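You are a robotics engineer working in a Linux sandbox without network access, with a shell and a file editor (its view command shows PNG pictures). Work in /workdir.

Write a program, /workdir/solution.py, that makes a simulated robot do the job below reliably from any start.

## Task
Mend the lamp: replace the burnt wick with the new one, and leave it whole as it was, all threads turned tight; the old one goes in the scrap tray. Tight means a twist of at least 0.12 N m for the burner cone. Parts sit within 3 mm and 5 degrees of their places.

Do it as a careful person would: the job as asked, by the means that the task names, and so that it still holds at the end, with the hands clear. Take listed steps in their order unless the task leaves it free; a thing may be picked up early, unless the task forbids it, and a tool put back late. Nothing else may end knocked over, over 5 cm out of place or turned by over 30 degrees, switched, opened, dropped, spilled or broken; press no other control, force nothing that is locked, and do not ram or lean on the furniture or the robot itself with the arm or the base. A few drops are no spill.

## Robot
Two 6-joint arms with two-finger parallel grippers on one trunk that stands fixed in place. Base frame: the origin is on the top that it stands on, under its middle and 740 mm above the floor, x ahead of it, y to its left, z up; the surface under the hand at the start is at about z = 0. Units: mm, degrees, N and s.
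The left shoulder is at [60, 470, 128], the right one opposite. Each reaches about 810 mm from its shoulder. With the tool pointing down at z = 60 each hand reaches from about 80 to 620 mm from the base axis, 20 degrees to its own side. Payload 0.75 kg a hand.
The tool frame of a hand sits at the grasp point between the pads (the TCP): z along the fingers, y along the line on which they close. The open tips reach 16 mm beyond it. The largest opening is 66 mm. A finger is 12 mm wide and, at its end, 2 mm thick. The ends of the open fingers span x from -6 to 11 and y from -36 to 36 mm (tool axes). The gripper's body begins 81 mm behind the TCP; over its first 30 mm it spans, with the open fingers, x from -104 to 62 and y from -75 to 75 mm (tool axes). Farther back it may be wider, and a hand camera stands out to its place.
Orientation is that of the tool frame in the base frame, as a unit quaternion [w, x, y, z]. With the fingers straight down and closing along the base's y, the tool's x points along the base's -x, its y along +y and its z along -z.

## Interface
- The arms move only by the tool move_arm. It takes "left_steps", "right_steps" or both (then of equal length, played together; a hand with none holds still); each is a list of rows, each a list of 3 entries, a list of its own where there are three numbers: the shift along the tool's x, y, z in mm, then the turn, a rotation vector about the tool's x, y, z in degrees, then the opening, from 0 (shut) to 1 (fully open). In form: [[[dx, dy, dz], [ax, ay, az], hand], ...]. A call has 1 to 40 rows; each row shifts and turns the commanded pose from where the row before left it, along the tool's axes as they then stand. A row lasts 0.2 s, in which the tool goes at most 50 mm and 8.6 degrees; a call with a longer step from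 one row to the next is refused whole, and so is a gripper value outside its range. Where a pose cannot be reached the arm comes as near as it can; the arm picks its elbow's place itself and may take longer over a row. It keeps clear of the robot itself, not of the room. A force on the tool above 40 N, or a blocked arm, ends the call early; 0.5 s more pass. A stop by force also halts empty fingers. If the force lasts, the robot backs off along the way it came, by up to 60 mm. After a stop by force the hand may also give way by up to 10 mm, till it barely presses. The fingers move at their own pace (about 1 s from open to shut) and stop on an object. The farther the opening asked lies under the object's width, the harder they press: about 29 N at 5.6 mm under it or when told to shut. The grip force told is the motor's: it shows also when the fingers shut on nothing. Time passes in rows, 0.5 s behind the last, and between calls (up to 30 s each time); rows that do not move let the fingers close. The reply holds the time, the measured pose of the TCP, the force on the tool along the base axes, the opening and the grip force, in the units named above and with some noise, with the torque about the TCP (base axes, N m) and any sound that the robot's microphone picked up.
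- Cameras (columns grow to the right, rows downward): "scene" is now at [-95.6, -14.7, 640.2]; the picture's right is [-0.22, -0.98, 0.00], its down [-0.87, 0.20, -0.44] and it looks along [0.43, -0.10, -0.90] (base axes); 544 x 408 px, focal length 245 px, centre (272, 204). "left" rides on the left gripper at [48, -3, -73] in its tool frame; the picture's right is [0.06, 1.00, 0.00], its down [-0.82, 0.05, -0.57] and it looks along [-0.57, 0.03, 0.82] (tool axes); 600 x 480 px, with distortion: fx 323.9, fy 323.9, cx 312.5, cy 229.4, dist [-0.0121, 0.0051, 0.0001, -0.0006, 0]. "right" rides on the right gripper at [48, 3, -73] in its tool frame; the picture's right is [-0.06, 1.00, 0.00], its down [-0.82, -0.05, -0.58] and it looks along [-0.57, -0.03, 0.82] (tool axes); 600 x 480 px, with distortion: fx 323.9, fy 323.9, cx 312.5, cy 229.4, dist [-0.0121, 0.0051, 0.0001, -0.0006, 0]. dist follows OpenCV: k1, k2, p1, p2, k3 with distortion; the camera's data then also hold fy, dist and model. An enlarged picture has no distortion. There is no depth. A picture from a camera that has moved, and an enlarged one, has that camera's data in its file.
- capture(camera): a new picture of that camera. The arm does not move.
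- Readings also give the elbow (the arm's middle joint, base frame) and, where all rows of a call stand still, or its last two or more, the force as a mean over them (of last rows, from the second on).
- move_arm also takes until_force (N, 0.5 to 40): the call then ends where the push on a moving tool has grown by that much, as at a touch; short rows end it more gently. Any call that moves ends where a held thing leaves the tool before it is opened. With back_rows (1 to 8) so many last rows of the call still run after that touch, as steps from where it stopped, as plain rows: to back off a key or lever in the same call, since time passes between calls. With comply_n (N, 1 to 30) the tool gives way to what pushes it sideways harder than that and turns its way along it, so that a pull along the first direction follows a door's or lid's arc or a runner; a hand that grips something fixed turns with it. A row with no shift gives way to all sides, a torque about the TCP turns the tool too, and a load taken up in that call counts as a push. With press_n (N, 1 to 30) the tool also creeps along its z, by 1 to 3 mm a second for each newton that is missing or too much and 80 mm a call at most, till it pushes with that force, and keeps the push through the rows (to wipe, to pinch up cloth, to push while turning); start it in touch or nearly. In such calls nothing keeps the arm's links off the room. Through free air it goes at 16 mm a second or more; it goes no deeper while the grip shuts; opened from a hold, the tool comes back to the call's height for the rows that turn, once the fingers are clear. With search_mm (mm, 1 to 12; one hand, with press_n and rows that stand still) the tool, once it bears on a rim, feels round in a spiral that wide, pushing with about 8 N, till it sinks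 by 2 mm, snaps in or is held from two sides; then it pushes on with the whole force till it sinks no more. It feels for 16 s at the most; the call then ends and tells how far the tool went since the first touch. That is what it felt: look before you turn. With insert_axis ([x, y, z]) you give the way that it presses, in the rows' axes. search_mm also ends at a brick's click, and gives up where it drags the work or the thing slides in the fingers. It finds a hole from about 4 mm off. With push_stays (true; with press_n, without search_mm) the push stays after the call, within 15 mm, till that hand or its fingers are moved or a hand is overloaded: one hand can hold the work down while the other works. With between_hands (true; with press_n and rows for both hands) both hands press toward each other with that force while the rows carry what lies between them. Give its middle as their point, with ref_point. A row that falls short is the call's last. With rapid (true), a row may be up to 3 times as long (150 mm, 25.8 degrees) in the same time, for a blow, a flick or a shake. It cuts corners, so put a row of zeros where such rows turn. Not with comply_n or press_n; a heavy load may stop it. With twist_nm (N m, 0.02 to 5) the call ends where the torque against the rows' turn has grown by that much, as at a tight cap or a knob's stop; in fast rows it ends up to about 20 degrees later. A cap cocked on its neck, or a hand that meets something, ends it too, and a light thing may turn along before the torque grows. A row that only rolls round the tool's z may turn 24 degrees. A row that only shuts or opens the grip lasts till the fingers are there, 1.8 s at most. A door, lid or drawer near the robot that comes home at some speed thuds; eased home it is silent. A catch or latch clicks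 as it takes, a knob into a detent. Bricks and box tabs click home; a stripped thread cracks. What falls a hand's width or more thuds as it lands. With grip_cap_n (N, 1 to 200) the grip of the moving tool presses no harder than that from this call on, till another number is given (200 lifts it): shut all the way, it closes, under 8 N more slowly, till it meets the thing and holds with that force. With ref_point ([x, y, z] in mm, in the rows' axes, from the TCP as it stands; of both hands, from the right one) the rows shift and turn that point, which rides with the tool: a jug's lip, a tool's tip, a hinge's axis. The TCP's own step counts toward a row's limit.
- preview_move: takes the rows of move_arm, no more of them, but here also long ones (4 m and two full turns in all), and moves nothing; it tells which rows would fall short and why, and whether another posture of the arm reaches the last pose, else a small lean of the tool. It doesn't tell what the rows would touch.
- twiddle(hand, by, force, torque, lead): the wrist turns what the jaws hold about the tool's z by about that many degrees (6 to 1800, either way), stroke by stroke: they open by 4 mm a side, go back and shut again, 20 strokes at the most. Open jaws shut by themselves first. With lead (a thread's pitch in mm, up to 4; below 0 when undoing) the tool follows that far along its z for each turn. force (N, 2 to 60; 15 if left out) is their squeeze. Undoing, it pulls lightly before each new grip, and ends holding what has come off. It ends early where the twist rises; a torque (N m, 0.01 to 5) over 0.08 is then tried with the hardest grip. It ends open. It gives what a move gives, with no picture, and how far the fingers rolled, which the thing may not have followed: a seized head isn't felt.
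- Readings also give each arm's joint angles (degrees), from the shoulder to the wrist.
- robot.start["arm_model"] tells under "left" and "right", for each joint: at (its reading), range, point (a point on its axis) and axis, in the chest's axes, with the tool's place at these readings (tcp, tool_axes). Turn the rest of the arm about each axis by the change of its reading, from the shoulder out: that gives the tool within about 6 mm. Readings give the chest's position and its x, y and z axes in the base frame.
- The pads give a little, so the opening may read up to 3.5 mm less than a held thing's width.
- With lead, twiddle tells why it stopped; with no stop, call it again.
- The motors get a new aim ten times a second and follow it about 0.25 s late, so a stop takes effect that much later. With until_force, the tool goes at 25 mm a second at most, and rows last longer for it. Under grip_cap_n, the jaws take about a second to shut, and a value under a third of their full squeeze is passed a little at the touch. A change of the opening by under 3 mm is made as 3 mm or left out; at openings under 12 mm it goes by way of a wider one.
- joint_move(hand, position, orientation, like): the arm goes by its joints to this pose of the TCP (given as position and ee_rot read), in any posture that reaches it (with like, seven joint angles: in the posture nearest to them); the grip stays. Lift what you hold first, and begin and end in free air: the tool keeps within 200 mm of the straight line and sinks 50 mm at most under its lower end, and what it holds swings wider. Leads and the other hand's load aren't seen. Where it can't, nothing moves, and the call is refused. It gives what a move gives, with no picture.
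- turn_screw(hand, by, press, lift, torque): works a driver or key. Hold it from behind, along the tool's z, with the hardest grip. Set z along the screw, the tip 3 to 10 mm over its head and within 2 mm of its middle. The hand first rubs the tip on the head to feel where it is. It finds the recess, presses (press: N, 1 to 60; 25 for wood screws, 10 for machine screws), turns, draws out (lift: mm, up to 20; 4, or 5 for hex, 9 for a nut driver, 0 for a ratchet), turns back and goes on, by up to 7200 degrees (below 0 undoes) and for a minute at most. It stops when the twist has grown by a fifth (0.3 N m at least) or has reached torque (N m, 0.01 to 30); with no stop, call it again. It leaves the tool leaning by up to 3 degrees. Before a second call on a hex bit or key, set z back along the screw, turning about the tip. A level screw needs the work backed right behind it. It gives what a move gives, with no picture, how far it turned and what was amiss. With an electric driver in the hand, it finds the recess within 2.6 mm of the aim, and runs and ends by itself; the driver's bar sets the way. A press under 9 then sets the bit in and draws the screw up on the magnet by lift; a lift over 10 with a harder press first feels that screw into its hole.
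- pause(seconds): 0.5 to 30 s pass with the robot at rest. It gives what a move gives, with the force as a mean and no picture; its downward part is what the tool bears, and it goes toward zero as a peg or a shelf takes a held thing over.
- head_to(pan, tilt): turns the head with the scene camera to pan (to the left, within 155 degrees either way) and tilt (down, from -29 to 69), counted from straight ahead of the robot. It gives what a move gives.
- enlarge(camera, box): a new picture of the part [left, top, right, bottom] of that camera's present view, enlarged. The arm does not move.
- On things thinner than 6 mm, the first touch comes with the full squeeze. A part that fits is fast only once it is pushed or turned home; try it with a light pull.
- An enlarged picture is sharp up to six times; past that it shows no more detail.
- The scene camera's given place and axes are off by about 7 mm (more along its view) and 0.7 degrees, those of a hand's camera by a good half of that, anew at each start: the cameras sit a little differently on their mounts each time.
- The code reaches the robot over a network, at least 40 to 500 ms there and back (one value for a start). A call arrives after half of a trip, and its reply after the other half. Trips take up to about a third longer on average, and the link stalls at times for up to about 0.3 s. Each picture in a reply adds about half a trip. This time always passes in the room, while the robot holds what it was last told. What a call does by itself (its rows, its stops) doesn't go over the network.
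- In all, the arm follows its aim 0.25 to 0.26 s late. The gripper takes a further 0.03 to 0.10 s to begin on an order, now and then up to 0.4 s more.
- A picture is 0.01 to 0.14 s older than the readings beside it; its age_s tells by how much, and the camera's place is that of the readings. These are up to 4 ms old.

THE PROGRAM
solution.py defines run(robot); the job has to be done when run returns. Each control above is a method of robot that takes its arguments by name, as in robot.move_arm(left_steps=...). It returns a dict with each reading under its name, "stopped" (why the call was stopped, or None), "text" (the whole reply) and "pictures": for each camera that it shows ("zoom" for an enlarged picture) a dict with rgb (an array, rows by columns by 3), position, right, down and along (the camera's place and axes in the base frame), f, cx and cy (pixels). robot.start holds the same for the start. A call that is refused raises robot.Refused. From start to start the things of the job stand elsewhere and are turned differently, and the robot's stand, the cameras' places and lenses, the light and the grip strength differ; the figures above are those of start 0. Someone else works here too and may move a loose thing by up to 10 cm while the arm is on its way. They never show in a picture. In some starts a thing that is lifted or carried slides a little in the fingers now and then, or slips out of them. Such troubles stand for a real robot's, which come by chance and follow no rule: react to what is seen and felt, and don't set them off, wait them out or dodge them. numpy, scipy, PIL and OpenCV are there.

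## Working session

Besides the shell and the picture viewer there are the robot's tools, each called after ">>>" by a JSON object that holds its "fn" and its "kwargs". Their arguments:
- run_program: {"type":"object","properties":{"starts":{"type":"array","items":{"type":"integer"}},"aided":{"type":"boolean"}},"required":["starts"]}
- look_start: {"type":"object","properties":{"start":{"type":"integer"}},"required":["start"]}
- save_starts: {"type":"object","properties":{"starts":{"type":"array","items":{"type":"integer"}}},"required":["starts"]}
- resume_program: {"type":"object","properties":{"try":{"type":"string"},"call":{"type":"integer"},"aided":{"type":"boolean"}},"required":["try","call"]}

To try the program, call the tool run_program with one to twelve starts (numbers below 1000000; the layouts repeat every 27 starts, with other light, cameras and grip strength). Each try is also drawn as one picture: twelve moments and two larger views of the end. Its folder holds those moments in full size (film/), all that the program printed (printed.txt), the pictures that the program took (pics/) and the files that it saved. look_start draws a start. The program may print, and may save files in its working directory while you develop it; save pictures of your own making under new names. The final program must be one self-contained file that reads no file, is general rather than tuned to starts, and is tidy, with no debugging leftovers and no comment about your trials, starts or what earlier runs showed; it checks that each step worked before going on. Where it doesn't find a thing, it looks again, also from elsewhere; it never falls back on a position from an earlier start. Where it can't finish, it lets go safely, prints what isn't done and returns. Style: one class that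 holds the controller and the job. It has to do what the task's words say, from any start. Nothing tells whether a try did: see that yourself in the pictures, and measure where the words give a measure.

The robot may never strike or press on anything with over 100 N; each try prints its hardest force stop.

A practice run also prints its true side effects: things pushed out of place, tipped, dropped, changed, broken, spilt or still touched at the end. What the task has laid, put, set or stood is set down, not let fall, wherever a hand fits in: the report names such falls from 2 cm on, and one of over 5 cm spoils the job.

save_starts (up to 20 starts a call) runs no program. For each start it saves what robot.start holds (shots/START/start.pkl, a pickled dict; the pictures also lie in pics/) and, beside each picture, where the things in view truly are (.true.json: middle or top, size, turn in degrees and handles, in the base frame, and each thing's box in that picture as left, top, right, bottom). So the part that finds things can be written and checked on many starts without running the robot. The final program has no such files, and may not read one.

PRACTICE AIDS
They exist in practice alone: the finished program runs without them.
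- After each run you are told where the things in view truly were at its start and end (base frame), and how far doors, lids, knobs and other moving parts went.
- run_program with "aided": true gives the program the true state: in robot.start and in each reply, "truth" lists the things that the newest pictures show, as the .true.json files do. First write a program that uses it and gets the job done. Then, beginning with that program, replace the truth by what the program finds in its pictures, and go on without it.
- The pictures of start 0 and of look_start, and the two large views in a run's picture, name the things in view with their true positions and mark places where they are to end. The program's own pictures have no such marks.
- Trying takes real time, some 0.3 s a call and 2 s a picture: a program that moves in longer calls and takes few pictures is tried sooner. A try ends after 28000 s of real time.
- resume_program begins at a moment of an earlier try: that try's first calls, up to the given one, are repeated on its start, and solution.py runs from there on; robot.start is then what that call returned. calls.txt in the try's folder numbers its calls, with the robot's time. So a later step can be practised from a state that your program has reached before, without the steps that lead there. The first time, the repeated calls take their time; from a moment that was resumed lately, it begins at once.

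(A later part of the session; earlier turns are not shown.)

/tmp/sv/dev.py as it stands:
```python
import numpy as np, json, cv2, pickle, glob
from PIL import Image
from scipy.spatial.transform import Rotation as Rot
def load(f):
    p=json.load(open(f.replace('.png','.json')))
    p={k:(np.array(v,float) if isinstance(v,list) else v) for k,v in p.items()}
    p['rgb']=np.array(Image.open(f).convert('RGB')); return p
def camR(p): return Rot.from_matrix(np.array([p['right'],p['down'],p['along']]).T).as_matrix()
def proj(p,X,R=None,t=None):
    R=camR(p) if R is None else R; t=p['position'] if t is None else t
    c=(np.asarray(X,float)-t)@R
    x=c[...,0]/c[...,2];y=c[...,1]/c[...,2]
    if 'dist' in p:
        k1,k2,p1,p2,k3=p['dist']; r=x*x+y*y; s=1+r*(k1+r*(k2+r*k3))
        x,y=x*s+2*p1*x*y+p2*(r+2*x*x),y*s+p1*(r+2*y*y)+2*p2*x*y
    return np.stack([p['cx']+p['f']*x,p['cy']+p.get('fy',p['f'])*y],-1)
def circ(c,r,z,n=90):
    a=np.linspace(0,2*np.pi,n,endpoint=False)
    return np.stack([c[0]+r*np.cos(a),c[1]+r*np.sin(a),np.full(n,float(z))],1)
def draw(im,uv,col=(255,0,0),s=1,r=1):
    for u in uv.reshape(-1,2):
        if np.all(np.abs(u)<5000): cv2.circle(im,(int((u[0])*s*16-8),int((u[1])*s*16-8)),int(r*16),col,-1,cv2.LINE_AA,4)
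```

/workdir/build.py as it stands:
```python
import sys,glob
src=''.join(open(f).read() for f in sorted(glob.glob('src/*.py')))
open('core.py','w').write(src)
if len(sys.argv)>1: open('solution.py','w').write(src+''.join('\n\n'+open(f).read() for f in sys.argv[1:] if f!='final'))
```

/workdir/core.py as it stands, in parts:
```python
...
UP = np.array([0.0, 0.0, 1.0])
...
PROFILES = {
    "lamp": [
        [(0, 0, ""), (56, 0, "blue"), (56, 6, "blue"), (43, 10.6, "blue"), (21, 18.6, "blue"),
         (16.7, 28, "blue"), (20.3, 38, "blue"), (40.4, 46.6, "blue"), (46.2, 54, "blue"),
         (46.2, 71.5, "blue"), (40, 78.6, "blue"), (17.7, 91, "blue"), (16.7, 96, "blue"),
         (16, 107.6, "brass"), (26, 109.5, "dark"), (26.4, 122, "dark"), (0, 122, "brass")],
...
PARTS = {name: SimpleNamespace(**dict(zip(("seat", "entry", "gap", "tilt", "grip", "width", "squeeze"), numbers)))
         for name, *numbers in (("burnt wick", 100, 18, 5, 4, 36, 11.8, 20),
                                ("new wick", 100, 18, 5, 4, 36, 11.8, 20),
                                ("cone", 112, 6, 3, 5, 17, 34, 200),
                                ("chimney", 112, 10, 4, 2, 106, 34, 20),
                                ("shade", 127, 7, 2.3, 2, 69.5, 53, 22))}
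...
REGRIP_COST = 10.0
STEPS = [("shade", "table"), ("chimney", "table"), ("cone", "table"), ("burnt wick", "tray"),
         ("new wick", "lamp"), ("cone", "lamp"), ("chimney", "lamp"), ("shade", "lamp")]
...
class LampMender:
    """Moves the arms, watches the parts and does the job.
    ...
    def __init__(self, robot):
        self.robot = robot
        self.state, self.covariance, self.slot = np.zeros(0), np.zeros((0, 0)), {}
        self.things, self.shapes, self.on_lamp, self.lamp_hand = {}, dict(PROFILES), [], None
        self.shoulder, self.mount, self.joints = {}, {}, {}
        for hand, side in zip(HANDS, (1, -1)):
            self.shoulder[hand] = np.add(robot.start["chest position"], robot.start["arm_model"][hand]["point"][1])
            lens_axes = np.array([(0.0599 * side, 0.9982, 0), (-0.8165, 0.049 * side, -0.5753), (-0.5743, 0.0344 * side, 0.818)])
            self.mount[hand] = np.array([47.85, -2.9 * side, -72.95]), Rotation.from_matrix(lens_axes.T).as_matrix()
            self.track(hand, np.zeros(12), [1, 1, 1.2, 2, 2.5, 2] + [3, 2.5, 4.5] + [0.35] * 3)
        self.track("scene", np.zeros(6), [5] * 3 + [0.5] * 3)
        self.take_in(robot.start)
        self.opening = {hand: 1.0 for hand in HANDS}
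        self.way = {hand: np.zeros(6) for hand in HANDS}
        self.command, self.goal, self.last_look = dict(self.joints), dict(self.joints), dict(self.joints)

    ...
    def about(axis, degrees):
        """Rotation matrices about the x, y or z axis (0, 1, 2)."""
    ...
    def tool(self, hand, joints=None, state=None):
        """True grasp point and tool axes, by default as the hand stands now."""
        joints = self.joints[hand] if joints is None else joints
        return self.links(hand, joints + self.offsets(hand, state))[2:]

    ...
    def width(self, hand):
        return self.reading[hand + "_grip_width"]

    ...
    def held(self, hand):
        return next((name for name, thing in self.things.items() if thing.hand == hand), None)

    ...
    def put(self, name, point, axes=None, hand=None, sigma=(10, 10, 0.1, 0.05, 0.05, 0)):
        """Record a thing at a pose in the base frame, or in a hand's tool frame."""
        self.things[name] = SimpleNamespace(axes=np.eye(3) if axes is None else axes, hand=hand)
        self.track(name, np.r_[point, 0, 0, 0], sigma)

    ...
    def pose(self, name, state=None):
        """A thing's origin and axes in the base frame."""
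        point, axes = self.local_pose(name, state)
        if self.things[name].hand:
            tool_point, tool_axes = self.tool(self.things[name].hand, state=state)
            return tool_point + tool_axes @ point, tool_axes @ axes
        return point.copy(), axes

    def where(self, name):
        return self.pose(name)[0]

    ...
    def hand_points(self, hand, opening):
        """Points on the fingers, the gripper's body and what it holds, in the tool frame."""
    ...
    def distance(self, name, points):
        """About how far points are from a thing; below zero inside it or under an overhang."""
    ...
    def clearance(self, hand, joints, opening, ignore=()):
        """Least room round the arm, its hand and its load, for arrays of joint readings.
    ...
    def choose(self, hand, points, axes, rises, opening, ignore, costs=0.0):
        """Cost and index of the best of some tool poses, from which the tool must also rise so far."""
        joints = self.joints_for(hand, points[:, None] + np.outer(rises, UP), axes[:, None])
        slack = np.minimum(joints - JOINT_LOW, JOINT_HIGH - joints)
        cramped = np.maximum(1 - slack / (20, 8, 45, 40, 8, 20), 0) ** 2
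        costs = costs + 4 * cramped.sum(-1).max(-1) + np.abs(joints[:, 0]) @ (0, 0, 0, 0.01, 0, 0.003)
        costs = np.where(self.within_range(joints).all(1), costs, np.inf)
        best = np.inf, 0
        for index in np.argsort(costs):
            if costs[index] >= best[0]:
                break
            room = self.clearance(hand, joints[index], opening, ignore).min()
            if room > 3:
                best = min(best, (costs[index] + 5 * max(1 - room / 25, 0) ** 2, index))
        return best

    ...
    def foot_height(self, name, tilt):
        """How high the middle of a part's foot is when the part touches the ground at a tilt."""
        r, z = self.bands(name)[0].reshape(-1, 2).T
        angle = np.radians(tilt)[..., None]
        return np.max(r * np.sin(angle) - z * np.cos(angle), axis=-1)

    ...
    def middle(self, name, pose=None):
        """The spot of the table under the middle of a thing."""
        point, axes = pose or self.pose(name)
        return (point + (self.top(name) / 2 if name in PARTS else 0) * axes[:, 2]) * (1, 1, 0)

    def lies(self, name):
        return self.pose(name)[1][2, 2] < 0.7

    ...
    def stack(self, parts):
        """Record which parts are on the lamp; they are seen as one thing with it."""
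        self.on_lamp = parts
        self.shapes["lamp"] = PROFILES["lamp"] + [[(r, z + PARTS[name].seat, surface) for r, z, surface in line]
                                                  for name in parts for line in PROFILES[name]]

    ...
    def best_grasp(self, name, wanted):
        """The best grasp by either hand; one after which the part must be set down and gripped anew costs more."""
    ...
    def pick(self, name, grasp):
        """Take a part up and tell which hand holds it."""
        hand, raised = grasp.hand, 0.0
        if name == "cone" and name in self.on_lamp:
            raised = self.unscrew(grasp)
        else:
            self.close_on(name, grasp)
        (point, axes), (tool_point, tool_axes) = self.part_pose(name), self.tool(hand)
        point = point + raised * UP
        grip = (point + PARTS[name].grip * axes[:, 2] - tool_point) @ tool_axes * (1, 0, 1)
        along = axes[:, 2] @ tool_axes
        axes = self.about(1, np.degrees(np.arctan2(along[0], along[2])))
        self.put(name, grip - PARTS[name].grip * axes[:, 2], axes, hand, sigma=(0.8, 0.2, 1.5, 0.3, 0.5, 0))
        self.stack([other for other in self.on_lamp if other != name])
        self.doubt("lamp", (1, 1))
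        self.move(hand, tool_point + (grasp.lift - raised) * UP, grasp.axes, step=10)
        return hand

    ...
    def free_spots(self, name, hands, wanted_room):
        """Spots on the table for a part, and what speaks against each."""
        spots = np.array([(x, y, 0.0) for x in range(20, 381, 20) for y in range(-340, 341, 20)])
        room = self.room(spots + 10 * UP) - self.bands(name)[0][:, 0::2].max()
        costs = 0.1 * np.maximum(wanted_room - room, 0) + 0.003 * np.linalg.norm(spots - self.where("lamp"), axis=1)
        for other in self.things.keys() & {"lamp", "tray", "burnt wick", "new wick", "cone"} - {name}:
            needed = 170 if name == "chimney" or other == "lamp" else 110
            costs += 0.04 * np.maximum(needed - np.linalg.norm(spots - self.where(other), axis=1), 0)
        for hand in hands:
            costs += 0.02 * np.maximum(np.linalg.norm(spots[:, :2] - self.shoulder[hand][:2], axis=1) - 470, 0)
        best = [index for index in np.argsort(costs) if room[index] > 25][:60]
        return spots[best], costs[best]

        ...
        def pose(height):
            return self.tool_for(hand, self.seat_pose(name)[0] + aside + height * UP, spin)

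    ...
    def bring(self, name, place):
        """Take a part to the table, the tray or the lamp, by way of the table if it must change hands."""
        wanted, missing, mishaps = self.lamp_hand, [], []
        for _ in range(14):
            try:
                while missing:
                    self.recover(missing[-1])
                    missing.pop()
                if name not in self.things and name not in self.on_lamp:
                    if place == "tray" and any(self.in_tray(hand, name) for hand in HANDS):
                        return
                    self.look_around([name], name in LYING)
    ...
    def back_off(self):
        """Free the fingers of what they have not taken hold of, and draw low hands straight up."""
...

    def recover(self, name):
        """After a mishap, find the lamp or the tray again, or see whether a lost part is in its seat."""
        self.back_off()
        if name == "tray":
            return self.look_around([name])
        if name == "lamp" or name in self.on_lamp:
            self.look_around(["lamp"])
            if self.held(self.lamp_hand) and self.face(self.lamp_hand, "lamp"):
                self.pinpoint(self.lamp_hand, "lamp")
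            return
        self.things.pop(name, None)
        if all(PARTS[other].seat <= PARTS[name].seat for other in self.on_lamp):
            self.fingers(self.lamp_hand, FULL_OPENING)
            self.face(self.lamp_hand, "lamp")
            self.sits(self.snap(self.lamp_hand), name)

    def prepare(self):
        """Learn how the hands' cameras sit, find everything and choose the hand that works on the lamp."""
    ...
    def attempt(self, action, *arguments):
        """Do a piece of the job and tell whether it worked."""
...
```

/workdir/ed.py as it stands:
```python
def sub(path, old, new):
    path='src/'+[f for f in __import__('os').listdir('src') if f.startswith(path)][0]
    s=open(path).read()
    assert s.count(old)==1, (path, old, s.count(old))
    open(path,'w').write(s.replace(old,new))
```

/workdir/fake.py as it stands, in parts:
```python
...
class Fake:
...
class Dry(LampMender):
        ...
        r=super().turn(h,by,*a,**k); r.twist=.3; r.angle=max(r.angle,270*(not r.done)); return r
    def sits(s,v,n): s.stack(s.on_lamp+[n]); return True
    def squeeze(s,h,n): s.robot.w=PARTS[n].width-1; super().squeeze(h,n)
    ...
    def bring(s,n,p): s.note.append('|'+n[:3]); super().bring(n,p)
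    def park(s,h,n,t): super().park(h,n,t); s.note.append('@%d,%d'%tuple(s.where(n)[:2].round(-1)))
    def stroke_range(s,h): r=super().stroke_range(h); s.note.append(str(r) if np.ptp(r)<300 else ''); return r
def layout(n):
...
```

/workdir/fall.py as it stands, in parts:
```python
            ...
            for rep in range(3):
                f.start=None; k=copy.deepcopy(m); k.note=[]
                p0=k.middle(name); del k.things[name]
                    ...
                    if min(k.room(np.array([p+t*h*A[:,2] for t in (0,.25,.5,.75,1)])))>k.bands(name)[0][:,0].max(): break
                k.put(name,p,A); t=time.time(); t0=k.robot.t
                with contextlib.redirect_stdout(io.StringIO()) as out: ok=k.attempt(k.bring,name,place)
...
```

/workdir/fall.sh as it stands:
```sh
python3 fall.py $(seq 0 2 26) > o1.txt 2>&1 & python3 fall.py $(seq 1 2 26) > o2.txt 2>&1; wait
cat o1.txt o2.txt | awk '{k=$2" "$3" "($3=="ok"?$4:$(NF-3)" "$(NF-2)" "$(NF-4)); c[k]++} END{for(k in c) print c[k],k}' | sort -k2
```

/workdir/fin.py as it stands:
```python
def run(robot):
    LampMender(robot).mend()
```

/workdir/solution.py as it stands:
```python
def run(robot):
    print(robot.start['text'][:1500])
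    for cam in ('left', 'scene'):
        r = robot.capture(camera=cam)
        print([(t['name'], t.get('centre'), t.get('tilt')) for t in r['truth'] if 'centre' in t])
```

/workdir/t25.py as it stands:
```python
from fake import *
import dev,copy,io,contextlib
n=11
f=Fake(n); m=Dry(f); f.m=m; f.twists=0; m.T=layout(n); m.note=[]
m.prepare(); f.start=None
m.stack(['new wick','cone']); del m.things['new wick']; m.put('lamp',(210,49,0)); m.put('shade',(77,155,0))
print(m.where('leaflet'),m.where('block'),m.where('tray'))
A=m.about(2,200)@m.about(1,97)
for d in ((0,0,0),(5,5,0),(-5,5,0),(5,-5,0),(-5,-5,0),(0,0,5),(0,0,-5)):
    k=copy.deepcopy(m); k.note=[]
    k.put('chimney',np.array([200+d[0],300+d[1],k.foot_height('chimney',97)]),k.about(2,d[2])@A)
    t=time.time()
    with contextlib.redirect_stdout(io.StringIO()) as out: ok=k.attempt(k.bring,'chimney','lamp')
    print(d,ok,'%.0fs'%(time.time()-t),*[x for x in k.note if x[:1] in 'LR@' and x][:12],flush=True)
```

>>> {"fn": "resume_program", "kwargs": {"try": "033_start227", "call": 492, "aided": true}}

```text
start 227: the program ran to its end; ended at 873 s after 2 calls; force stops 0; side effects: lamp shade is still touched; picture: runs/034_start227/film.png
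truly, at the start (base frame, mm): blue lamp base middle [214.0, 57.0, 67.0], turned -96.0 degrees; new wick middle [16.0, -134.0, 26.0], turned 87.0 degrees; glass chimney middle [214.0, 57.0, 175.0], turned -96.0 degrees; lamp shade middle [214.0, 57.0, 165.0], turned -96.0 degrees; burner cone middle [214.0, 57.0, 128.0], turned -96.0 degrees; scrap tray top [131.0, -297.0, 4.0], turned -172.0 degrees; leaflet middle [410.0, 315.0, 133.0], turned -86.0 degrees; scrap tray middle [131.0, -297.0, 11.0], turned -172.0 degrees
truly, at the end (base frame, mm): blue lamp base middle [212.0, 59.0, 67.0], turned -93.0 degrees; glass chimney middle [140.0, 279.0, 25.0], turned 108.0 degrees; lamp shade middle [77.0, 162.0, 38.0], turned -99.0 degrees; burner cone middle [212.0, 59.0, 128.0], turned 112.0 degrees; burnt wick middle [126.0, -300.0, 12.0], turned -81.0 degrees; scrap tray top [130.0, -297.0, 4.0], turned -172.0 degrees; leaflet middle [410.0, 315.0, 133.0], turned -86.0 degrees; scrap tray middle [130.0, -297.0, 11.0], turned -172.0 degrees
clock: 872.1
left_position: [89.3, 259.8, 32.8]
left_ee_rot: [-0.06, 0.93, 0.143, 0.334]
left_contact_force: [-6.4, 1.5, 24.5]
left_ft_torque: [-0.97, 0.03, -0.31]
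left_grip_width: 56.3
left_grasp_force: 0.0
left_joint angles: [109.9, 4.5, 0.0, 137.5, -32.2, 69.0, -32.4]
left_elbow: [32.0, 392.0, 422.1]
right_position: [223.8, -404.5, 358.7]
right_ee_rot: [-0.011, -0.135, 0.991, 0.01]
right_contact_force: [-0.2, 0.4, -0.5]
right_ft_torque: [-0.01, 0.01, 0.0]
right_grip_width: 66.0
right_grasp_force: 0.0
right_joint angles: [20.3, -27.8, 0.0, 90.6, 1.6, 118.2, 5.4]
right_elbow: [-22.1, -500.1, 421.2]
left joints allow a turn about the tool's z of: [140.0, -200.0]
chest position: [0.1, 0.1, 128.0]
chest axes: [[1.0, 0.0, 0.0], [0.0, 1.0, 0.0001], [0.0, -0.0001, 1.0]]
[('blue lamp base', [212.0, 59.0, 67.0], 0), ('new wick', [211.0, 59.0, 126.0], 0), ('glass chimney', [140.0, 279.0, 25.0], 98), ('lamp shade', [77.0, 162.0, 38.0], 0), ('leaflet', [410.0, 315.0, 133.0], 0), ('scrap tray', [130.0, -297.0, 11.0], 0)]
[('blue lamp base', [212.0, 59.0, 67.0], 0), ('glass chimney', [140.0, 279.0, 25.0], 98), ('lamp shade', [77.0, 162.0, 38.0], 0), ('burner cone', [212.0, 59.0, 128.0], 0), ('burnt wick', [126.0, -300.0, 12.0], 97), ('leaflet', [410.0, 315.0, 133.0], 0), ('scrap tray', [130.0, -297.0, 11.0], 0)]
```

```bash
cd /workdir && python3 build.py fin.py && cat > t26.py <<'E'
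from fake import *
np.set_printoptions(precision=1)
f=Fake(11); m=Dry(f)
p=np.array([89.3,259.8,32.8]); A=Rotation.from_quat([0.93,0.143,0.334,-0.06]).as_matrix()
print(A.round(2))
m.put('shade',(77,162,0))
own=m.hand_points('left',56.3); d=m.distance('shade',p+own@A.T); i=np.argsort(d)[:5]; print(np.c_[own[i],d[i]])
S=np.array([(77+r*np.cos(a),162+r*np.sin(a),z) for r,z,_ in PROFILES['shade'][0] for a in np.radians(np.arange(0,360,5))])
L=(S-p)@A
for z0,z1 in ((-20,0),(-40,-20),(-60,-40),(-81,-60),(-111,-81),(-160,-111)):
    s=L[(L[:,2]>z0)&(L[:,2]<=z1)]
    if len(s): print(z0,z1,s[np.argsort(np.abs(s[:,1]))[:3]].tolist().__repr__()[:0],s[np.argsort(np.abs(s[:,1]))[:3]].round().tolist())
E
python3 t26.py; ls runs/034_start227/pics
```

```text
[[ 0.7  0.3  0.6]
 [ 0.2 -0.9  0.2]
 [ 0.6 -0.  -0.8]]
[[-10.5  45.1 -33.3   0.9]
 [-13.1  49.6 -48.3   2.5]
 [ -8.1  40.9 -19.3   4.3]
 [-21.   75.  -81.    4.5]
 [-15.6  54.1 -63.3   7.7]]
-20 0  [[-46.0, 37.0, -12.0], [-43.0, 37.0, -9.0], [-54.0, 37.0, -3.0]]
-40 -20  [[-45.0, 38.0, -21.0], [-49.0, 39.0, -23.0], [-57.0, 39.0, -21.0]]
-60 -40  [[-50.0, 46.0, -40.0], [-36.0, 47.0, -42.0], [-53.0, 48.0, -42.0]]
-81 -60  [[-5.0, 62.0, -61.0], [-6.0, 62.0, -63.0], [-8.0, 62.0, -64.0]]
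542_left.json
542_left.png
543_scene.json
543_scene.png
```

View /workdir/runs/034_start227/film.png

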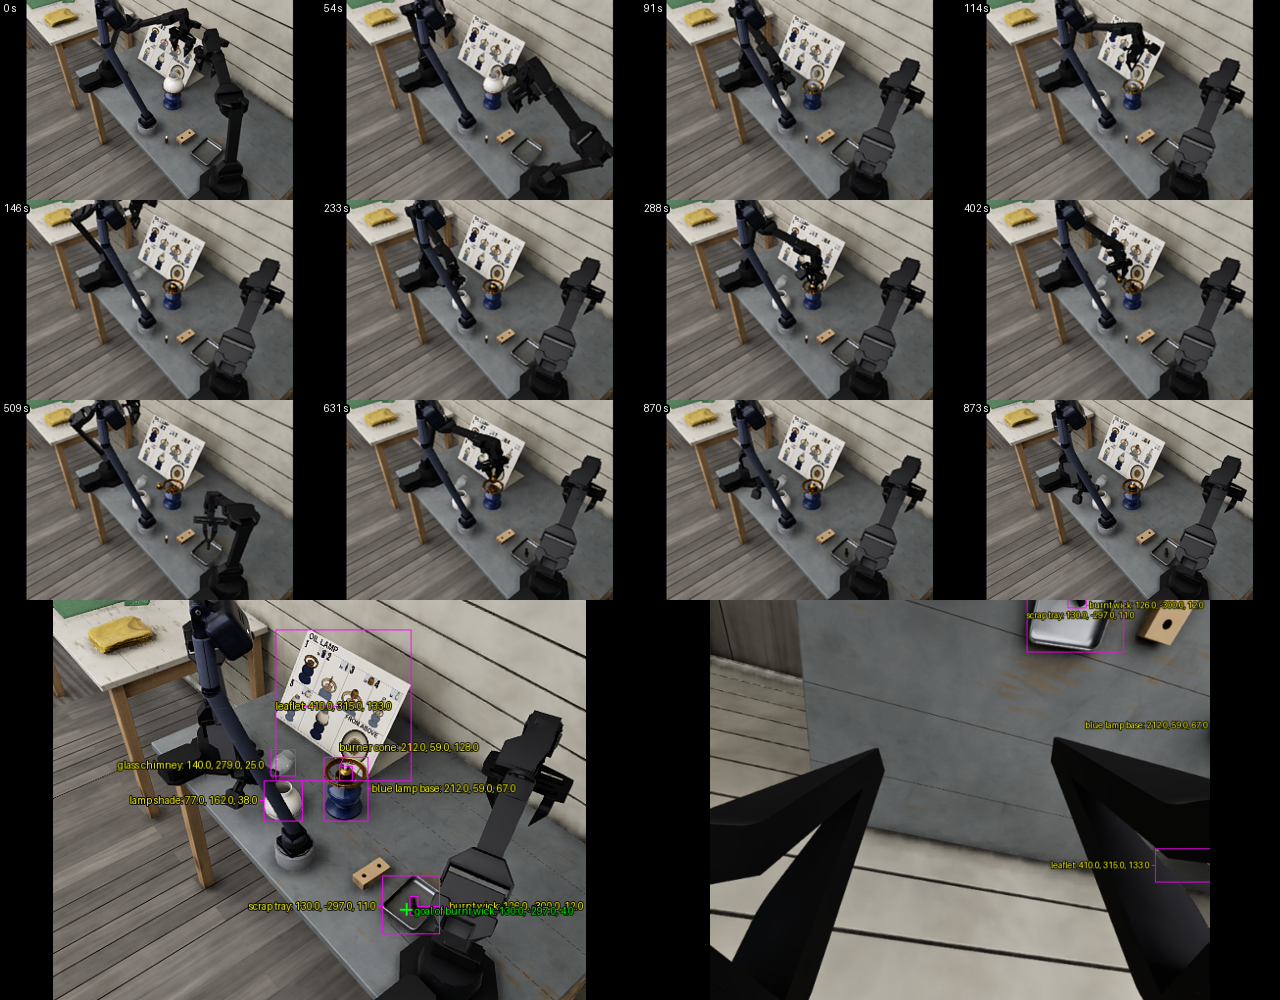

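```bash
cd /workdir && cp f1.txt f1_old.txt && cp f2.txt f2_old.txt && python3 - <<'E'
from ed import sub
sub('d','''                best = min(best, (costs[index] + 5 * max(1 - room / 25, 0) ** 2, index))''',
'''                best = min(best, (costs[index] + np.interp(room, (3, 9, 13, 25), (35, 3, 1, 0)), index))''')
sub('a','''        self.shoulder, self.mount, self.joints = {}, {}, {}
''','''        self.taken_from = {name: [] for name in PARTS}
        self.shoulder, self.mount, self.joints = {}, {}, {}
''')
sub('e','''        point = point + raised * UP
        grip =''','''        self.taken_from[name].append(point)
        point = point + raised * UP
        grip =''')
sub('e','''        """Spots on the table for a part, and what speaks against each."""''','''        """Spots on the table for a part, and what speaks against each; putting it back where it was gains nothing."""''')
sub('e','''        for hand in hands:
            costs += 0.02''','''        for point in self.taken_from[name]:
            costs += 12 * (np.linalg.norm(spots[:, :2] - point[:2], axis=1) < 45)
        for hand in hands:
            costs += 0.02''')
sub('e','for _ in range(14):','for _ in range(20):')
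E
python3 build.py fin.py; python3 t25.py; (python3 fake.py $(seq 0 13) > f1.txt 2>&1 &) ; python3 fake.py $(seq 14 26) > f2.txt 2>&1; sleep 15; cat f1.txt f2.txt | grep -c " ok "; cat f1.txt f2.txt | grep -c "is mended"; diff <(cat f1_old.txt f2_old.txt | grep " ok " | sed 's/ok.*calls//' | tr ' ' '\n' | grep '^[@LR0-9|]' | sed 's/^\([LR]\)[0-9.]*/\1/' | tr '\n' ' ' | sed 's/ \([0-9]* |sha\)/\n\1/g') <(cat f1.txt f2.txt | grep " ok " | sed 's/ok.*calls//'| tr ' ' '\n' | grep '^[@LR0-9|]' | sed 's/^\([LR]\)[0-9.]*/\1/'| tr '\n' ' ' | sed 's/ \([0-9]* |sha\)/\n\1/g') | cut -c1-220
```

```text
[410. 315.   0.] [110. -70.   0.] [ 131. -297.    0.]
(0, 0, 0) True 0s L44.3/39 @220,220 L0.4/0
(5, 5, 0) True 1s L44.9/2 @200,260 L15.8/45 @140,280 L0.9/0
(-5, 5, 0) True 0s L33.5/39 @200,260 L0.6/0
(5, -5, 0) True 2s L44.8/2 @20,280 L13.1/39 @220,220 L0.4/0
(-5, -5, 0) True 2s L45.2/2 @20,280 L13.1/39 @220,220 L0.4/0
(0, 0, 5) True 1s L44.8/2 @20,280 L13.1/39 @220,220 L0.4/0
(0, 0, -5) True 0s L15.2/39 @220,220 L0.4/0
27
27
9c9
< 8 |sha L/0 @240,80 |chi L/0 @380,100 |con L/0 @140,260 |bur L/0 |new L/20 |con L/0 |chi L/0 |sha L/0
---
> 8 |sha L/0 @240,80 |chi L/0 @380,100 |con L/0 @140,280 |bur L/0 |new L/20 |con L/0 |chi L/0 |sha L/0
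12c12
< 11 |sha L/10 @60,160 |chi L/0 @220,240 |con L/0 @360,20 |bur L/0 @260,-60 R/0 |new L/10 |con L/0 |chi L/0 |sha L/10
---
> 11 |sha L/10 @60,160 |chi L/0 @220,240 |con L/0 @20,280 |bur L/0 @360,20 R/20 |new L/10 |con L/0 |chi L/0 |sha L/10
14c14
< 13 |sha L/0 @280,60 |chi L/0 @200,340 |con L/0 @220,-40 |bur L/0 |new L/0 |con L/0 |chi L/0 |sha L/0
---
> 13 |sha L/0 @280,60 |chi L/0 @200,340 |con L/0 @220,-40 |bur L/0 |new L/10 |con L/0 |chi L/0 |sha L/0
16,17c16,17
< 15 |sha L/20 @340,120 |chi L/10 @200,300 |con L/0 @220,180 |bur L/0 |new L/0 |con L/0 |chi L/0 |sha L/10
< 16 |sha L/0 @60,160 |chi L/0 @380,160 |con L/0 @380,40 |bur L/0 @280,-20 R/0 |new L/0 |con L/0 |chi L/0 |sha L/0
---
> 15 |sha L/20 @340,120 |chi L/10 @200,300 |con L/0 @20,200 |bur L/0 |new L/0 |con L/0 |chi L/0 |sha L/10
> 16 |sha L/0 @60,160 |chi L/0 @380,160 |con L/0 @360,40 |bur L/0 @260,-40 R/0 |new L/0 |con L/0 |chi L/0 |sha L/0
20c20
< 19 |sha L/0 @320,120 |chi L/0 @20,240 |con L/0 @180,280 |bur L/0 |new L/0 |con L/0 |chi L/0 |sha L/0
---
> 19 |sha L/0 @320,120 |chi L/0 @20,240 |con L/0 @200,260 |bur L/0 |new L/0 |con L/0 |chi L/0 |sha L/0
22c22
< 21 |sha L/0 @320,140 |chi L/0 @20,280 |con L/0 @140,20 |bur L/0 |new L/0 |con L/0 |chi L/0 |sha L/0
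---
> 21 |sha L/0 @320,140 |chi L/0 @20,280 |con L/0 @140,20 |bur L/0 @240,-40 R/0 |new L/0 |con L/0 |chi L/0 |sha L/0
27c27
< 26 |sha L/10 @60,180 |chi L/0 @220,240 |con L/0 @360,120 |bur L/0 |new L/0 |con L/0 |chi L/0 |sha L/0 
\ No newline at end of file
---
> 26 |sha L/10 @60,180 |chi L/0 @220,240 |con L/0 @360,120 |bur L/0 |new L/28 |con L/0 |chi L/0 |sha L/0 
\ No newline at end of file
```

```bash
cd /workdir && python3 - <<'E'
from ed import sub
sub('d','(3, 9, 13, 25), (35, 3, 1, 0)','(3, 9, 13, 25), (50, 3, 1, 0)')
s=open('fake.py').read()
if 'NOISE' not in s:
    s=s.replace("    def stroke_range(s,h)","""    NOISE=0
    def set_down(s,h,foot,A):
        n=s.held(h); super().set_down(h,foot,A)
        if s.NOISE: s.put(n,s.where(n)+np.r_[s.rng.normal(0,4,2),0],s.about(2,s.rng.normal(0,4))@A); s.T[n]=s.pose(n)
    def stroke_range(s,h)""")
    open('fake.py','w').write(s)
s=open('fall.py').read()
s=s.replace("k=copy.deepcopy(m); k.note=[]","k=copy.deepcopy(m); k.note=[]; k.NOISE=1; k.rng=rng").replace("k.put(name,p,A); t=","k.put(name,p,A); k.T[name]=p,A; k.sits=lambda v,n,k=k: (n not in k.things and k.reading[k.lamp_hand+'_position'][2]>0 and not k.rec and (k.stack(k.on_lamp+[n]) or True)); k.rec=False; t=")
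open('fall.py','w').write(s)
E
grep -n "def sits" fake.py; python3 - <<'E'
s=open('/workdir/fall.py').read()
import re
a=s.index("k.sits=lambda"); b=s.index("k.rec=False; ")+len("k.rec=False; ")
s=s[:a]+s[b:]
open('/workdir/fall.py','w').write(s)
s=open('/workdir/fake.py').read()
if 'def recover' not in s:
    s=s.replace("    def sits(s,v,n): s.stack","    def recover(s,n):\n        s.back_off()\n        if n in s.things: s.T[n]=s.pose(n); del s.things[n]\n    def sits(s,v,n): s.stack")
open('/workdir/fake.py','w').write(s)
E
python3 build.py fin.py; cat o1.txt o2.txt | awk '{k=$2" "$3" "($3=="ok"?$4:""); c[k]++} END{for(k in c) print c[k],k}' | sort -k2 | tr '\n' ';'; echo; timeout 570 bash fall.sh
```

```text
30:    def sits(s,v,n): s.stack(s.on_lamp+[n]); return True
9 cone tilt ;9 new wick ;
28 chimney FAIL brought to be
20 chimney ok 2
31 chimney ok 3
2 chimney ok 4
10 cone FAIL brought to be
29 cone ok 2
33 cone ok 3
8 cone ok 4
1 cone ok 5
23 newwick FAIL brought to be
1 newwick FAIL finds no hand
19 newwick ok 2
29 newwick ok 3
9 newwick ok 4
```

```bash
cd /workdir && cat o1.txt o2.txt | grep FAIL | cut -c1-70 | sort -k2,2 -k1,1n | awk '{printf "%s %s p%s %s%s%s | ", $1,substr($2,1,3),$4,$6,$7,($8~/]/?$8:"")} END{print ""}'
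```

```text
1 chi p0 [182.304.] | 1 chi p0 [194.337.] | 1 chi p0 [194.352.] | 2 chi p0 [121.288.] | 3 chi p0 [265.98.] | 5 chi p0 [197.227.] | 7 chi p0 [473.114.] | 8 chi p0 [373.127.] | 8 chi p0 [444.171.] | 9 chi p0 [336.179.] | 10 chi p0 [145.265.] | 11 chi p0 [222.204.] | 11 chi p0 [268.197.] | 12 chi p0 [184.403.] | 12 chi p0 [187.389.] | 12 chi p0 [192.374.] | 13 chi p0 [146.311.] | 13 chi p0 [193.331.] | 17 chi p0 [141.280.] | 18 chi p0 [431.135.] | 18 chi p0 [441.62.] | 18 chi p0 [442.77.] | 21 chi p0 [-11.315.] | 22 chi p0 [179.225.] | 24 chi p0 [57.323.] | 24 chi p0 [83.293.] | 24 chi p0 [144.216.] | 26 chi p0 [252.215.] | 5 con p0 [99.50.] | 6 con p0 [339.-157.] | 8 con p0 [133.229.] | 18 con p0 [180.152.] | 18 con p20 [119.-277.] | 19 con p0 [192.190.] | 21 con p0 [105.41.] | 22 con p0 [265.199.] | 23 con p0 [160.234.] | 25 con p0 [109.96.] | 1 new p0 [101.64.] | 3 new p0 [101.-69.] | 6 new p0 [191.49.] | 7 new p0 [68.62.] | 8 new p0 [111.189.] | 9 new p0 [171.-28.] | 9 new p0 [76.28.] | 12 new p0 [298.44.] | 12 new p0 [320.-20.] | 13 new p0 [170.113.] | 16 new p0 [169.-83.] | 17 new p0 [87.-20.] | 17 new p0 [116.20.] | 18 new p0 [83.134.] | 18 new p2 [290.-54.] | 20 new p0 [140.99.] | 22 new p0 [188.135.] | 23 new p0 [121.134.] | 23 new p0 [127.72.] | 24 new p0 [85.-10.] | 24 new p0 [94.-18.] | 26 new p0 [86.-31.] | 26 new p0 [153.-42.] | 26 new p0 [179.-45.] | 
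```

```bash
cd /workdir && cat o1.txt o2.txt | grep -E "^18 (cone|newwick)|ok [45]" | cut -c1-170; cat > t27.py <<'E'
from fake import *
import copy,io,contextlib
n=18
rng=np.random.default_rng(n)
f=Fake(n); m=Dry(f); f.m=m; f.twists=0; m.T=layout(n); m.note=[]
m.prepare()
for name,place in STEPS[:5]: m.bring(name,place)
print({k:m.where(k)[:2] for k in m.things},m.lamp_hand)
f.start=None
for rep in range(6):
    k=copy.deepcopy(m); k.note=[]; k.NOISE=1; k.rng=rng
    p0=k.middle('cone'); A=k.about(2,rng.uniform(0,360))@k.about(1,90); p=p0+np.r_[rng.normal(0,30,2),k.foot_height('cone',90)]
    k.put('cone',p,A); k.T['cone']=p,A
    with contextlib.redirect_stdout(io.StringIO()) as out: ok=k.attempt(k.bring,'cone','lamp')
    print(ok,*[x for x in k.note if x[:1] in 'LR@' and x][:24],flush=True)
E
python3 t27.py
```

```text
2 cone ok 4 1s  L0.0/0 L51.7/45 R13.2/32 L0.0/0 
2 cone ok 4 1s  L0.0/0 L48.6/45 R13.3/32 L0.0/0 
4 cone ok 4 4s  L74.5/5 L14.0/32 R12.0/20 L0.9/0 
8 newwick ok 4 2s  L0.0/0 L47.9/38 R13.9/49 L0.3/0 
18 newwick FAIL 2 2s [290. -54.] L90.7/2 L16.4/49 Trouble: the left hand finds no clear way
18 newwick ok 4 4s  L46.0/2 R43.2/2 R14.7/39 L2.0/10 
18 newwick FAIL 0 0s [ 83. 134.] the new wick could not be brought to the lamp
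18 cone ok 3 2s  L56.8/5 R13.3/32 L1.6/0 
18 cone FAIL 20 94s [ 119. -277.] L44.7/5 R13.3/32 R11.7/10 R10.0/0 le: the cone could not be brought to the lamp
18 cone FAIL 0 0s [180. 152.] le: the cone could not be brought to the lamp
22 newwick ok 4 2s  L43.0/2 L43.2/2 R13.8/49 L0.3/0 
22 newwick ok 4 3s  L1.0/0 L43.1/2 L14.1/39 L1.1/0 
24 newwick ok 4 2s  L0.0/0 L92.3/38 R13.9/49 L4.4/20 
1 newwick ok 4 9s  L58.5/2 R44.2/2 R14.1/39 L5.2/20 
1 newwick ok 4 11s  L43.0/2 R43.9/2 R14.1/39 L5.7/30 
1 cone ok 5 12s  L43.8/5 L16.4/32 L14.9/52 R10.7/0 
1 cone ok 4 10s  R70.1/5 R13.2/32 R10.1/0 L0.3/0 
1 cone ok 4 9s  L76.4/42 R13.8/32 R10.1/0 L0.3/0 
3 chimney ok 4 0s  R42.9/2 R43.0/2 R13.8/39 L0.0/0 
7 newwick ok 4 2s  L0.0/0 L46.7/38 L15.7/39 L1.1/0 
9 cone ok 4 2s  L0.6/0 L91.3/5 R13.5/48 L0.3/0 
15 newwick ok 4 3s  L1.1/0 L75.6/38 L15.4/39 L0.1/0 
17 cone ok 4 1s  R43.2/5 R43.0/5 R16.3/32 L0.1/0 
19 cone ok 4 2s  L0.3/0 L49.6/45 L15.3/32 L1.0/0 
19 chimney ok 4 1s  L45.4/2 R43.1/2 R13.8/39 L1.4/10 
{'lamp': array([215.,  83.]), 'leaflet': array([305., 384.]), 'tray': array([ 219., -184.]), 'block': array([110., -70.]), 'shade': array([ 20., 240.]), 'chimney': array([380.,  60.]), 'cone': array([140., 240.])} left
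True L0.5/0 @20,170 L84.0/5 @60,260 L16.8/32 @30,300 L13.3/10 @140,300 L2.2/0
True L44.8/5 @140,260 L22.7/32 @20,120 L12.6/10 @80,120 L1.5/0
True L44.5/5 @300,-40 R13.3/32 @240,-40 R11.2/10 @260,-70 L2.8/0
True L45.0/5 @80,140 L16.8/32 @30,110 L12.5/20 @300,-60 L3.8/0
False
False
```

```bash
cd /workdir && python3 - <<'E'
from ed import sub
sub('e','''        cost = self.best_grasp(name, taker).cost - REGRIP_COST * (2 if self.lies(name) else 0.6)
''','''        cost = 3 * (self.best_grasp(name, taker).cost - REGRIP_COST * (2 if self.lies(name) else 0.5))
''')
E
python3 build.py fin.py; cp f1.txt f1_old.txt; cp f2.txt f2_old.txt; (python3 fake.py $(seq 0 13) > f1.txt 2>&1 &) ; python3 fake.py $(seq 14 26) > f2.txt 2>&1; sleep 15; cat f1.txt f2.txt | grep -c "is mended"; cat > cmp.sh <<'E'
g(){ cat "$@" | grep " ok " | sed 's/ok.*calls//' | tr ' ' '\n' | grep '^[@LR0-9|]' | sed 's/^\([LR]\)[0-9.]*/\1/' | tr '\n' ' ' | sed 's/ \([0-9]* |sha\)/\n\1/g'; echo; }
diff <(g f1_old.txt f2_old.txt) <(g f1.txt f2.txt) | grep '^[<>]' | cut -c1-220
E
bash cmp.sh; cat f1.txt f2.txt | grep " ok " | tr ' ' '\n' | grep '^[LR][0-9]' | cut -c2- | cut -d/ -f1 | sort -n | tail -12 | tr '\n' ' '
```

```text
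27
2.3 2.4 2.5 2.6 2.8 3.0 4.0 6.5 7.0 11.6 15.9 43.0 
```

```bash
cd /workdir && timeout 575 bash fall.sh; cat moved.sh; cat moved.py
```

```text
28 chimney FAIL brought to be
22 chimney ok 2
30 chimney ok 3
1 chimney ok 4
10 cone FAIL brought to be
1 cone FAIL finds no hand
29 cone ok 2
32 cone ok 3
9 cone ok 4
23 newwick FAIL brought to be
1 newwick FAIL finds no hand
19 newwick ok 2
29 newwick ok 3
9 newwick ok 4
export OMP_NUM_THREADS=1 OPENBLAS_NUM_THREADS=1
python3 moved.py $(seq 0 2 26) > o1.txt 2>&1 & python3 moved.py $(seq 1 2 26) > o2.txt 2>&1; wait
cat o1.txt o2.txt | awk '{k=$2" "$3" "($3=="ok"?$4:$(NF-4)" "$(NF-3)" "$(NF-2)); c[k]++} END{for(k in c) print c[k],k}' | sort -k2
from fake import *
import copy,io,contextlib,os
REP=int(os.environ.get('REP',4)); ONLY=os.environ.get('ONLY')
for n in map(int,sys.argv[1:]):
    f=Fake(n); m=Dry(f); f.m=m; f.twists=0; m.T=layout(n); m.note=[]
    m.prepare(); f.start=None
    for si,(name,place) in enumerate(STEPS):
        if place=='lamp' and (not ONLY or ONLY in name):
            for rep in range(REP):
                rng=np.random.default_rng([n,si,rep])
                k=copy.deepcopy(m); k.note=[]
                p0,A=k.pose(name); del k.things[name]; r=k.bands(name)[0][:,0].max()
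                for _ in range(500):
                    p=p0+k.about(2,rng.uniform(0,360))@(rng.uniform(40,100),0,0)
                    if min(k.room(np.array([p+z*UP for z in (2,10,20)])))>r+12 and p[0]>-40+r: break
                k.put(name,p,A); t=time.time(); t0=k.robot.t
                with contextlib.redirect_stdout(io.StringIO()) as out: ok=k.attempt(k.bring,name,place)
                picks=[x for x in k.note if x[:1] in 'LR' and x]
                print(n,name.replace(' ',''),'ok' if ok else 'FAIL',len(picks),'%.0fs'%(time.time()-t),'r%d'%rep,p[:2],*picks[:4],out.getvalue().strip()[-45:],flush=True)
        m.bring(name,place)
```

```bash
cd /workdir && grep -h "^4 ok" f1.txt | sed 's/.*|new/new/' | cut -c1-150; grep -h "no clear" o1.txt o2.txt; cat > t28.py <<'E'
import re
s=open('fall.py').read()
s=s.replace("for n in map","""T0=LampMender.travel
def travel(self,hand,goal):
    try: T0(self,hand,goal)
    except RuntimeError:
        import traceback
        q=self.joints[hand]; w=self.width(hand)
        sys.stderr.write(str([f.name for f in traceback.extract_stack()][-6:])+' '+str((hand,self.held(hand),q,self.tool(hand)[0],goal,self.tool(hand,goal)[0],self.clearance(hand,np.array([q,goal]),w),{k:self.where(k) for k in self.things}))+'\\n')
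        raise
LampMender.travel=travel
for n in map""",1)
exec(s)
E
for n in $(grep -h "no clear" o1.txt o2.txt | cut -d' ' -f1); do python3 t28.py $n 2>&1 >/dev/null | sed 's/array//g' & done; wait
```

```text
new R43.0/2 r4.9 r5.0 r5.0 r5.0 @300,-140 R15.9/39 r3.3 r3.3 @240,-40 L0.6/0 l0.0 ll1.5 l0.0 |con L0.0/0 l0.8 ll4.8 l0.8 |chi L0.0/0 l0.0 ll1.4 l0.0 |
18 newwick FAIL 2 2s [290. -54.] L90.7/2 L16.4/49 Trouble: the left hand finds no clear way
18 cone FAIL 20 100s [  13. -134.] L44.7/5 R13.3/32 R11.7/10 R10.0/0 Trouble: the right hand finds no clear way
['bring', 'bring', 'park', 'park', 'go', 'travel'] ('left', 'new wick', ([ -84.,   46.,   64.,   51.,   75., -104.]), ([270., -55.,  61.]), ([-121.,   14.,  113.,   50.,   73.,   55.]), ([  9., 104.,  89.]), ([10., 15.]), {'lamp': ([215.,  83.,   0.]), 'leaflet': ([305., 384.,   0.]), 'tray': ([ 219., -184.,    0.]), 'block': ([110., -70.,   0.]), 'shade': ([ 20., 240.,   0.]), 'chimney': ([380.,  60.,   0.]), 'cone': ([140., 240.,   0.]), 'new wick': ([316., -52.,  55.])})
['bring', 'bring', 'park', 'park', 'go', 'travel'] ('right', 'cone', ([ 99.,  -1., 124.,  -2.,  47.,  10.]), ([  13., -134.,   67.]), ([91., 53., 35., -2., 82., 11.]), ([ 60., 140.,  72.]), ([23., 21.]), {'lamp': ([215.,  83.,   0.]), 'leaflet': ([305., 384.,   0.]), 'tray': ([ 219., -184.,    0.]), 'block': ([110., -70.,   0.]), 'shade': ([ 20., 240.,   0.]), 'chimney': ([380.,  60.,   0.]), 'cone': ([  13., -134.,   40.])})
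['bring', 'bring', 'park', 'park', 'go', 'travel'] ('left', 'new wick', ([ -84.,   46.,   64.,   51.,   75., -104.]), ([270., -55.,  61.]), ([-121.,   14.,  113.,   50.,   73.,   55.]), ([  9., 104.,  89.]), ([10., 15.]), {'lamp': ([215.,  83.,   0.]), 'leaflet': ([305., 384.,   0.]), 'tray': ([ 219., -184.,    0.]), 'block': ([110., -70.,   0.]), 'shade': ([ 20., 240.,   0.]), 'chimney': ([380.,  60.,   0.]), 'cone': ([140., 240.,   0.]), 'new wick': ([316., -52.,  55.])})
['bring', 'bring', 'park', 'park', 'go', 'travel'] ('right', 'cone', ([ 99.,  -1., 124.,  -2.,  47.,  10.]), ([  13., -134.,   67.]), ([91., 53., 35., -2., 82., 11.]), ([ 60., 140.,  72.]), ([23., 21.]), {'lamp': ([215.,  83.,   0.]), 'leaflet': ([305., 384.,   0.]), 'tray': ([ 219., -184.,    0.]), 'block': ([110., -70.,   0.]), 'shade': ([ 20., 240.,   0.]), 'chimney': ([380.,  60.,   0.]), 'cone': ([  13., -134.,   40.])})
```

```bash
cd /workdir && REP=3 timeout 570 bash moved.sh; python3 build.py fin.py; rm -rf src_035; cp -r src src_035; cp solution.py final_035.py
```

```text
81 chimney ok 1
43 cone ok 1
38 cone ok 2
74 newwick ok 1
5 newwick ok 2
2 newwick ok 3
81 shade ok 1
```

```bash
cd /workdir && grep -h "cone ok 2" o1.txt o2.txt | sed 's/ok 2 [0-9]*s r[0-9]//; s/cone//; s/  */ /g' | head -38 | tr '\n' '|'
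```

```text
0 [286. 89.] L12.0/30 L0.1/0 |0 [333. 140.] L0.1/0 L8.9/0 |0 [369. 101.] L11.2/10 L0.1/0 |2 [199. 65.] L16.6/52 L0.6/0 |2 [130. 59.] L12.5/30 L0.0/0 |4 [225. 19.] L11.5/10 L0.0/0 |8 [114. 203.] L13.3/20 L1.2/0 |10 [293. 88.] L11.9/20 L0.0/0 |10 [287. 92.] L12.0/30 L0.2/0 |12 [ 234. -111.] R10.0/0 L0.2/0 |12 [ 207. -109.] R10.2/0 L0.2/0 |16 [359. -58.] R10.0/0 L0.2/0 |16 [365. 98.] L12.9/20 L1.8/0 |18 [149. 153.] L15.1/28 L3.6/0 |20 [428. 0.] L11.3/20 R0.7/0 |22 [274. 202.] L14.1/20 L0.0/0 |24 [403. -22.] R10.7/10 L0.2/0 |26 [297. 76.] L11.5/20 L0.1/0 |26 [439. 151.] L11.4/10 L0.1/0 |1 [89. 63.] L13.4/40 L0.1/0 |1 [107. 1.] R12.0/20 L0.9/0 |3 [ 81. 330.] L43.0/42 L1.8/0 |3 [104. 255.] L15.2/42 L1.8/0 |5 [ 98. -21.] R31.8/30 L0.3/0 |9 [376. -29.] R10.2/0 L0.2/0 |9 [460. 69.] L11.1/10 L0.5/0 |11 [ 58. 300.] L13.4/10 L4.5/0 |11 [-10. 349.] L13.1/30 L1.8/0 |11 [ 56. 304.] L13.7/10 L4.5/0 |13 [ 233. -112.] R10.2/0 L0.2/0 |19 [161. 234.] L12.5/10 L1.2/0 |19 [166. 217.] L13.1/20 L2.0/0 |21 [170. 85.] L11.6/20 L0.0/0 |23 [163. 205.] L12.7/10 L1.6/0 |23 [ 95. 330.] L13.3/30 L1.0/0 |25 [142. 123.] L11.9/20 L0.0/0 |25 [130. 123.] L12.1/20 L0.0/0 |25 [127. 33.] L12.2/20 L0.2/0 |
```

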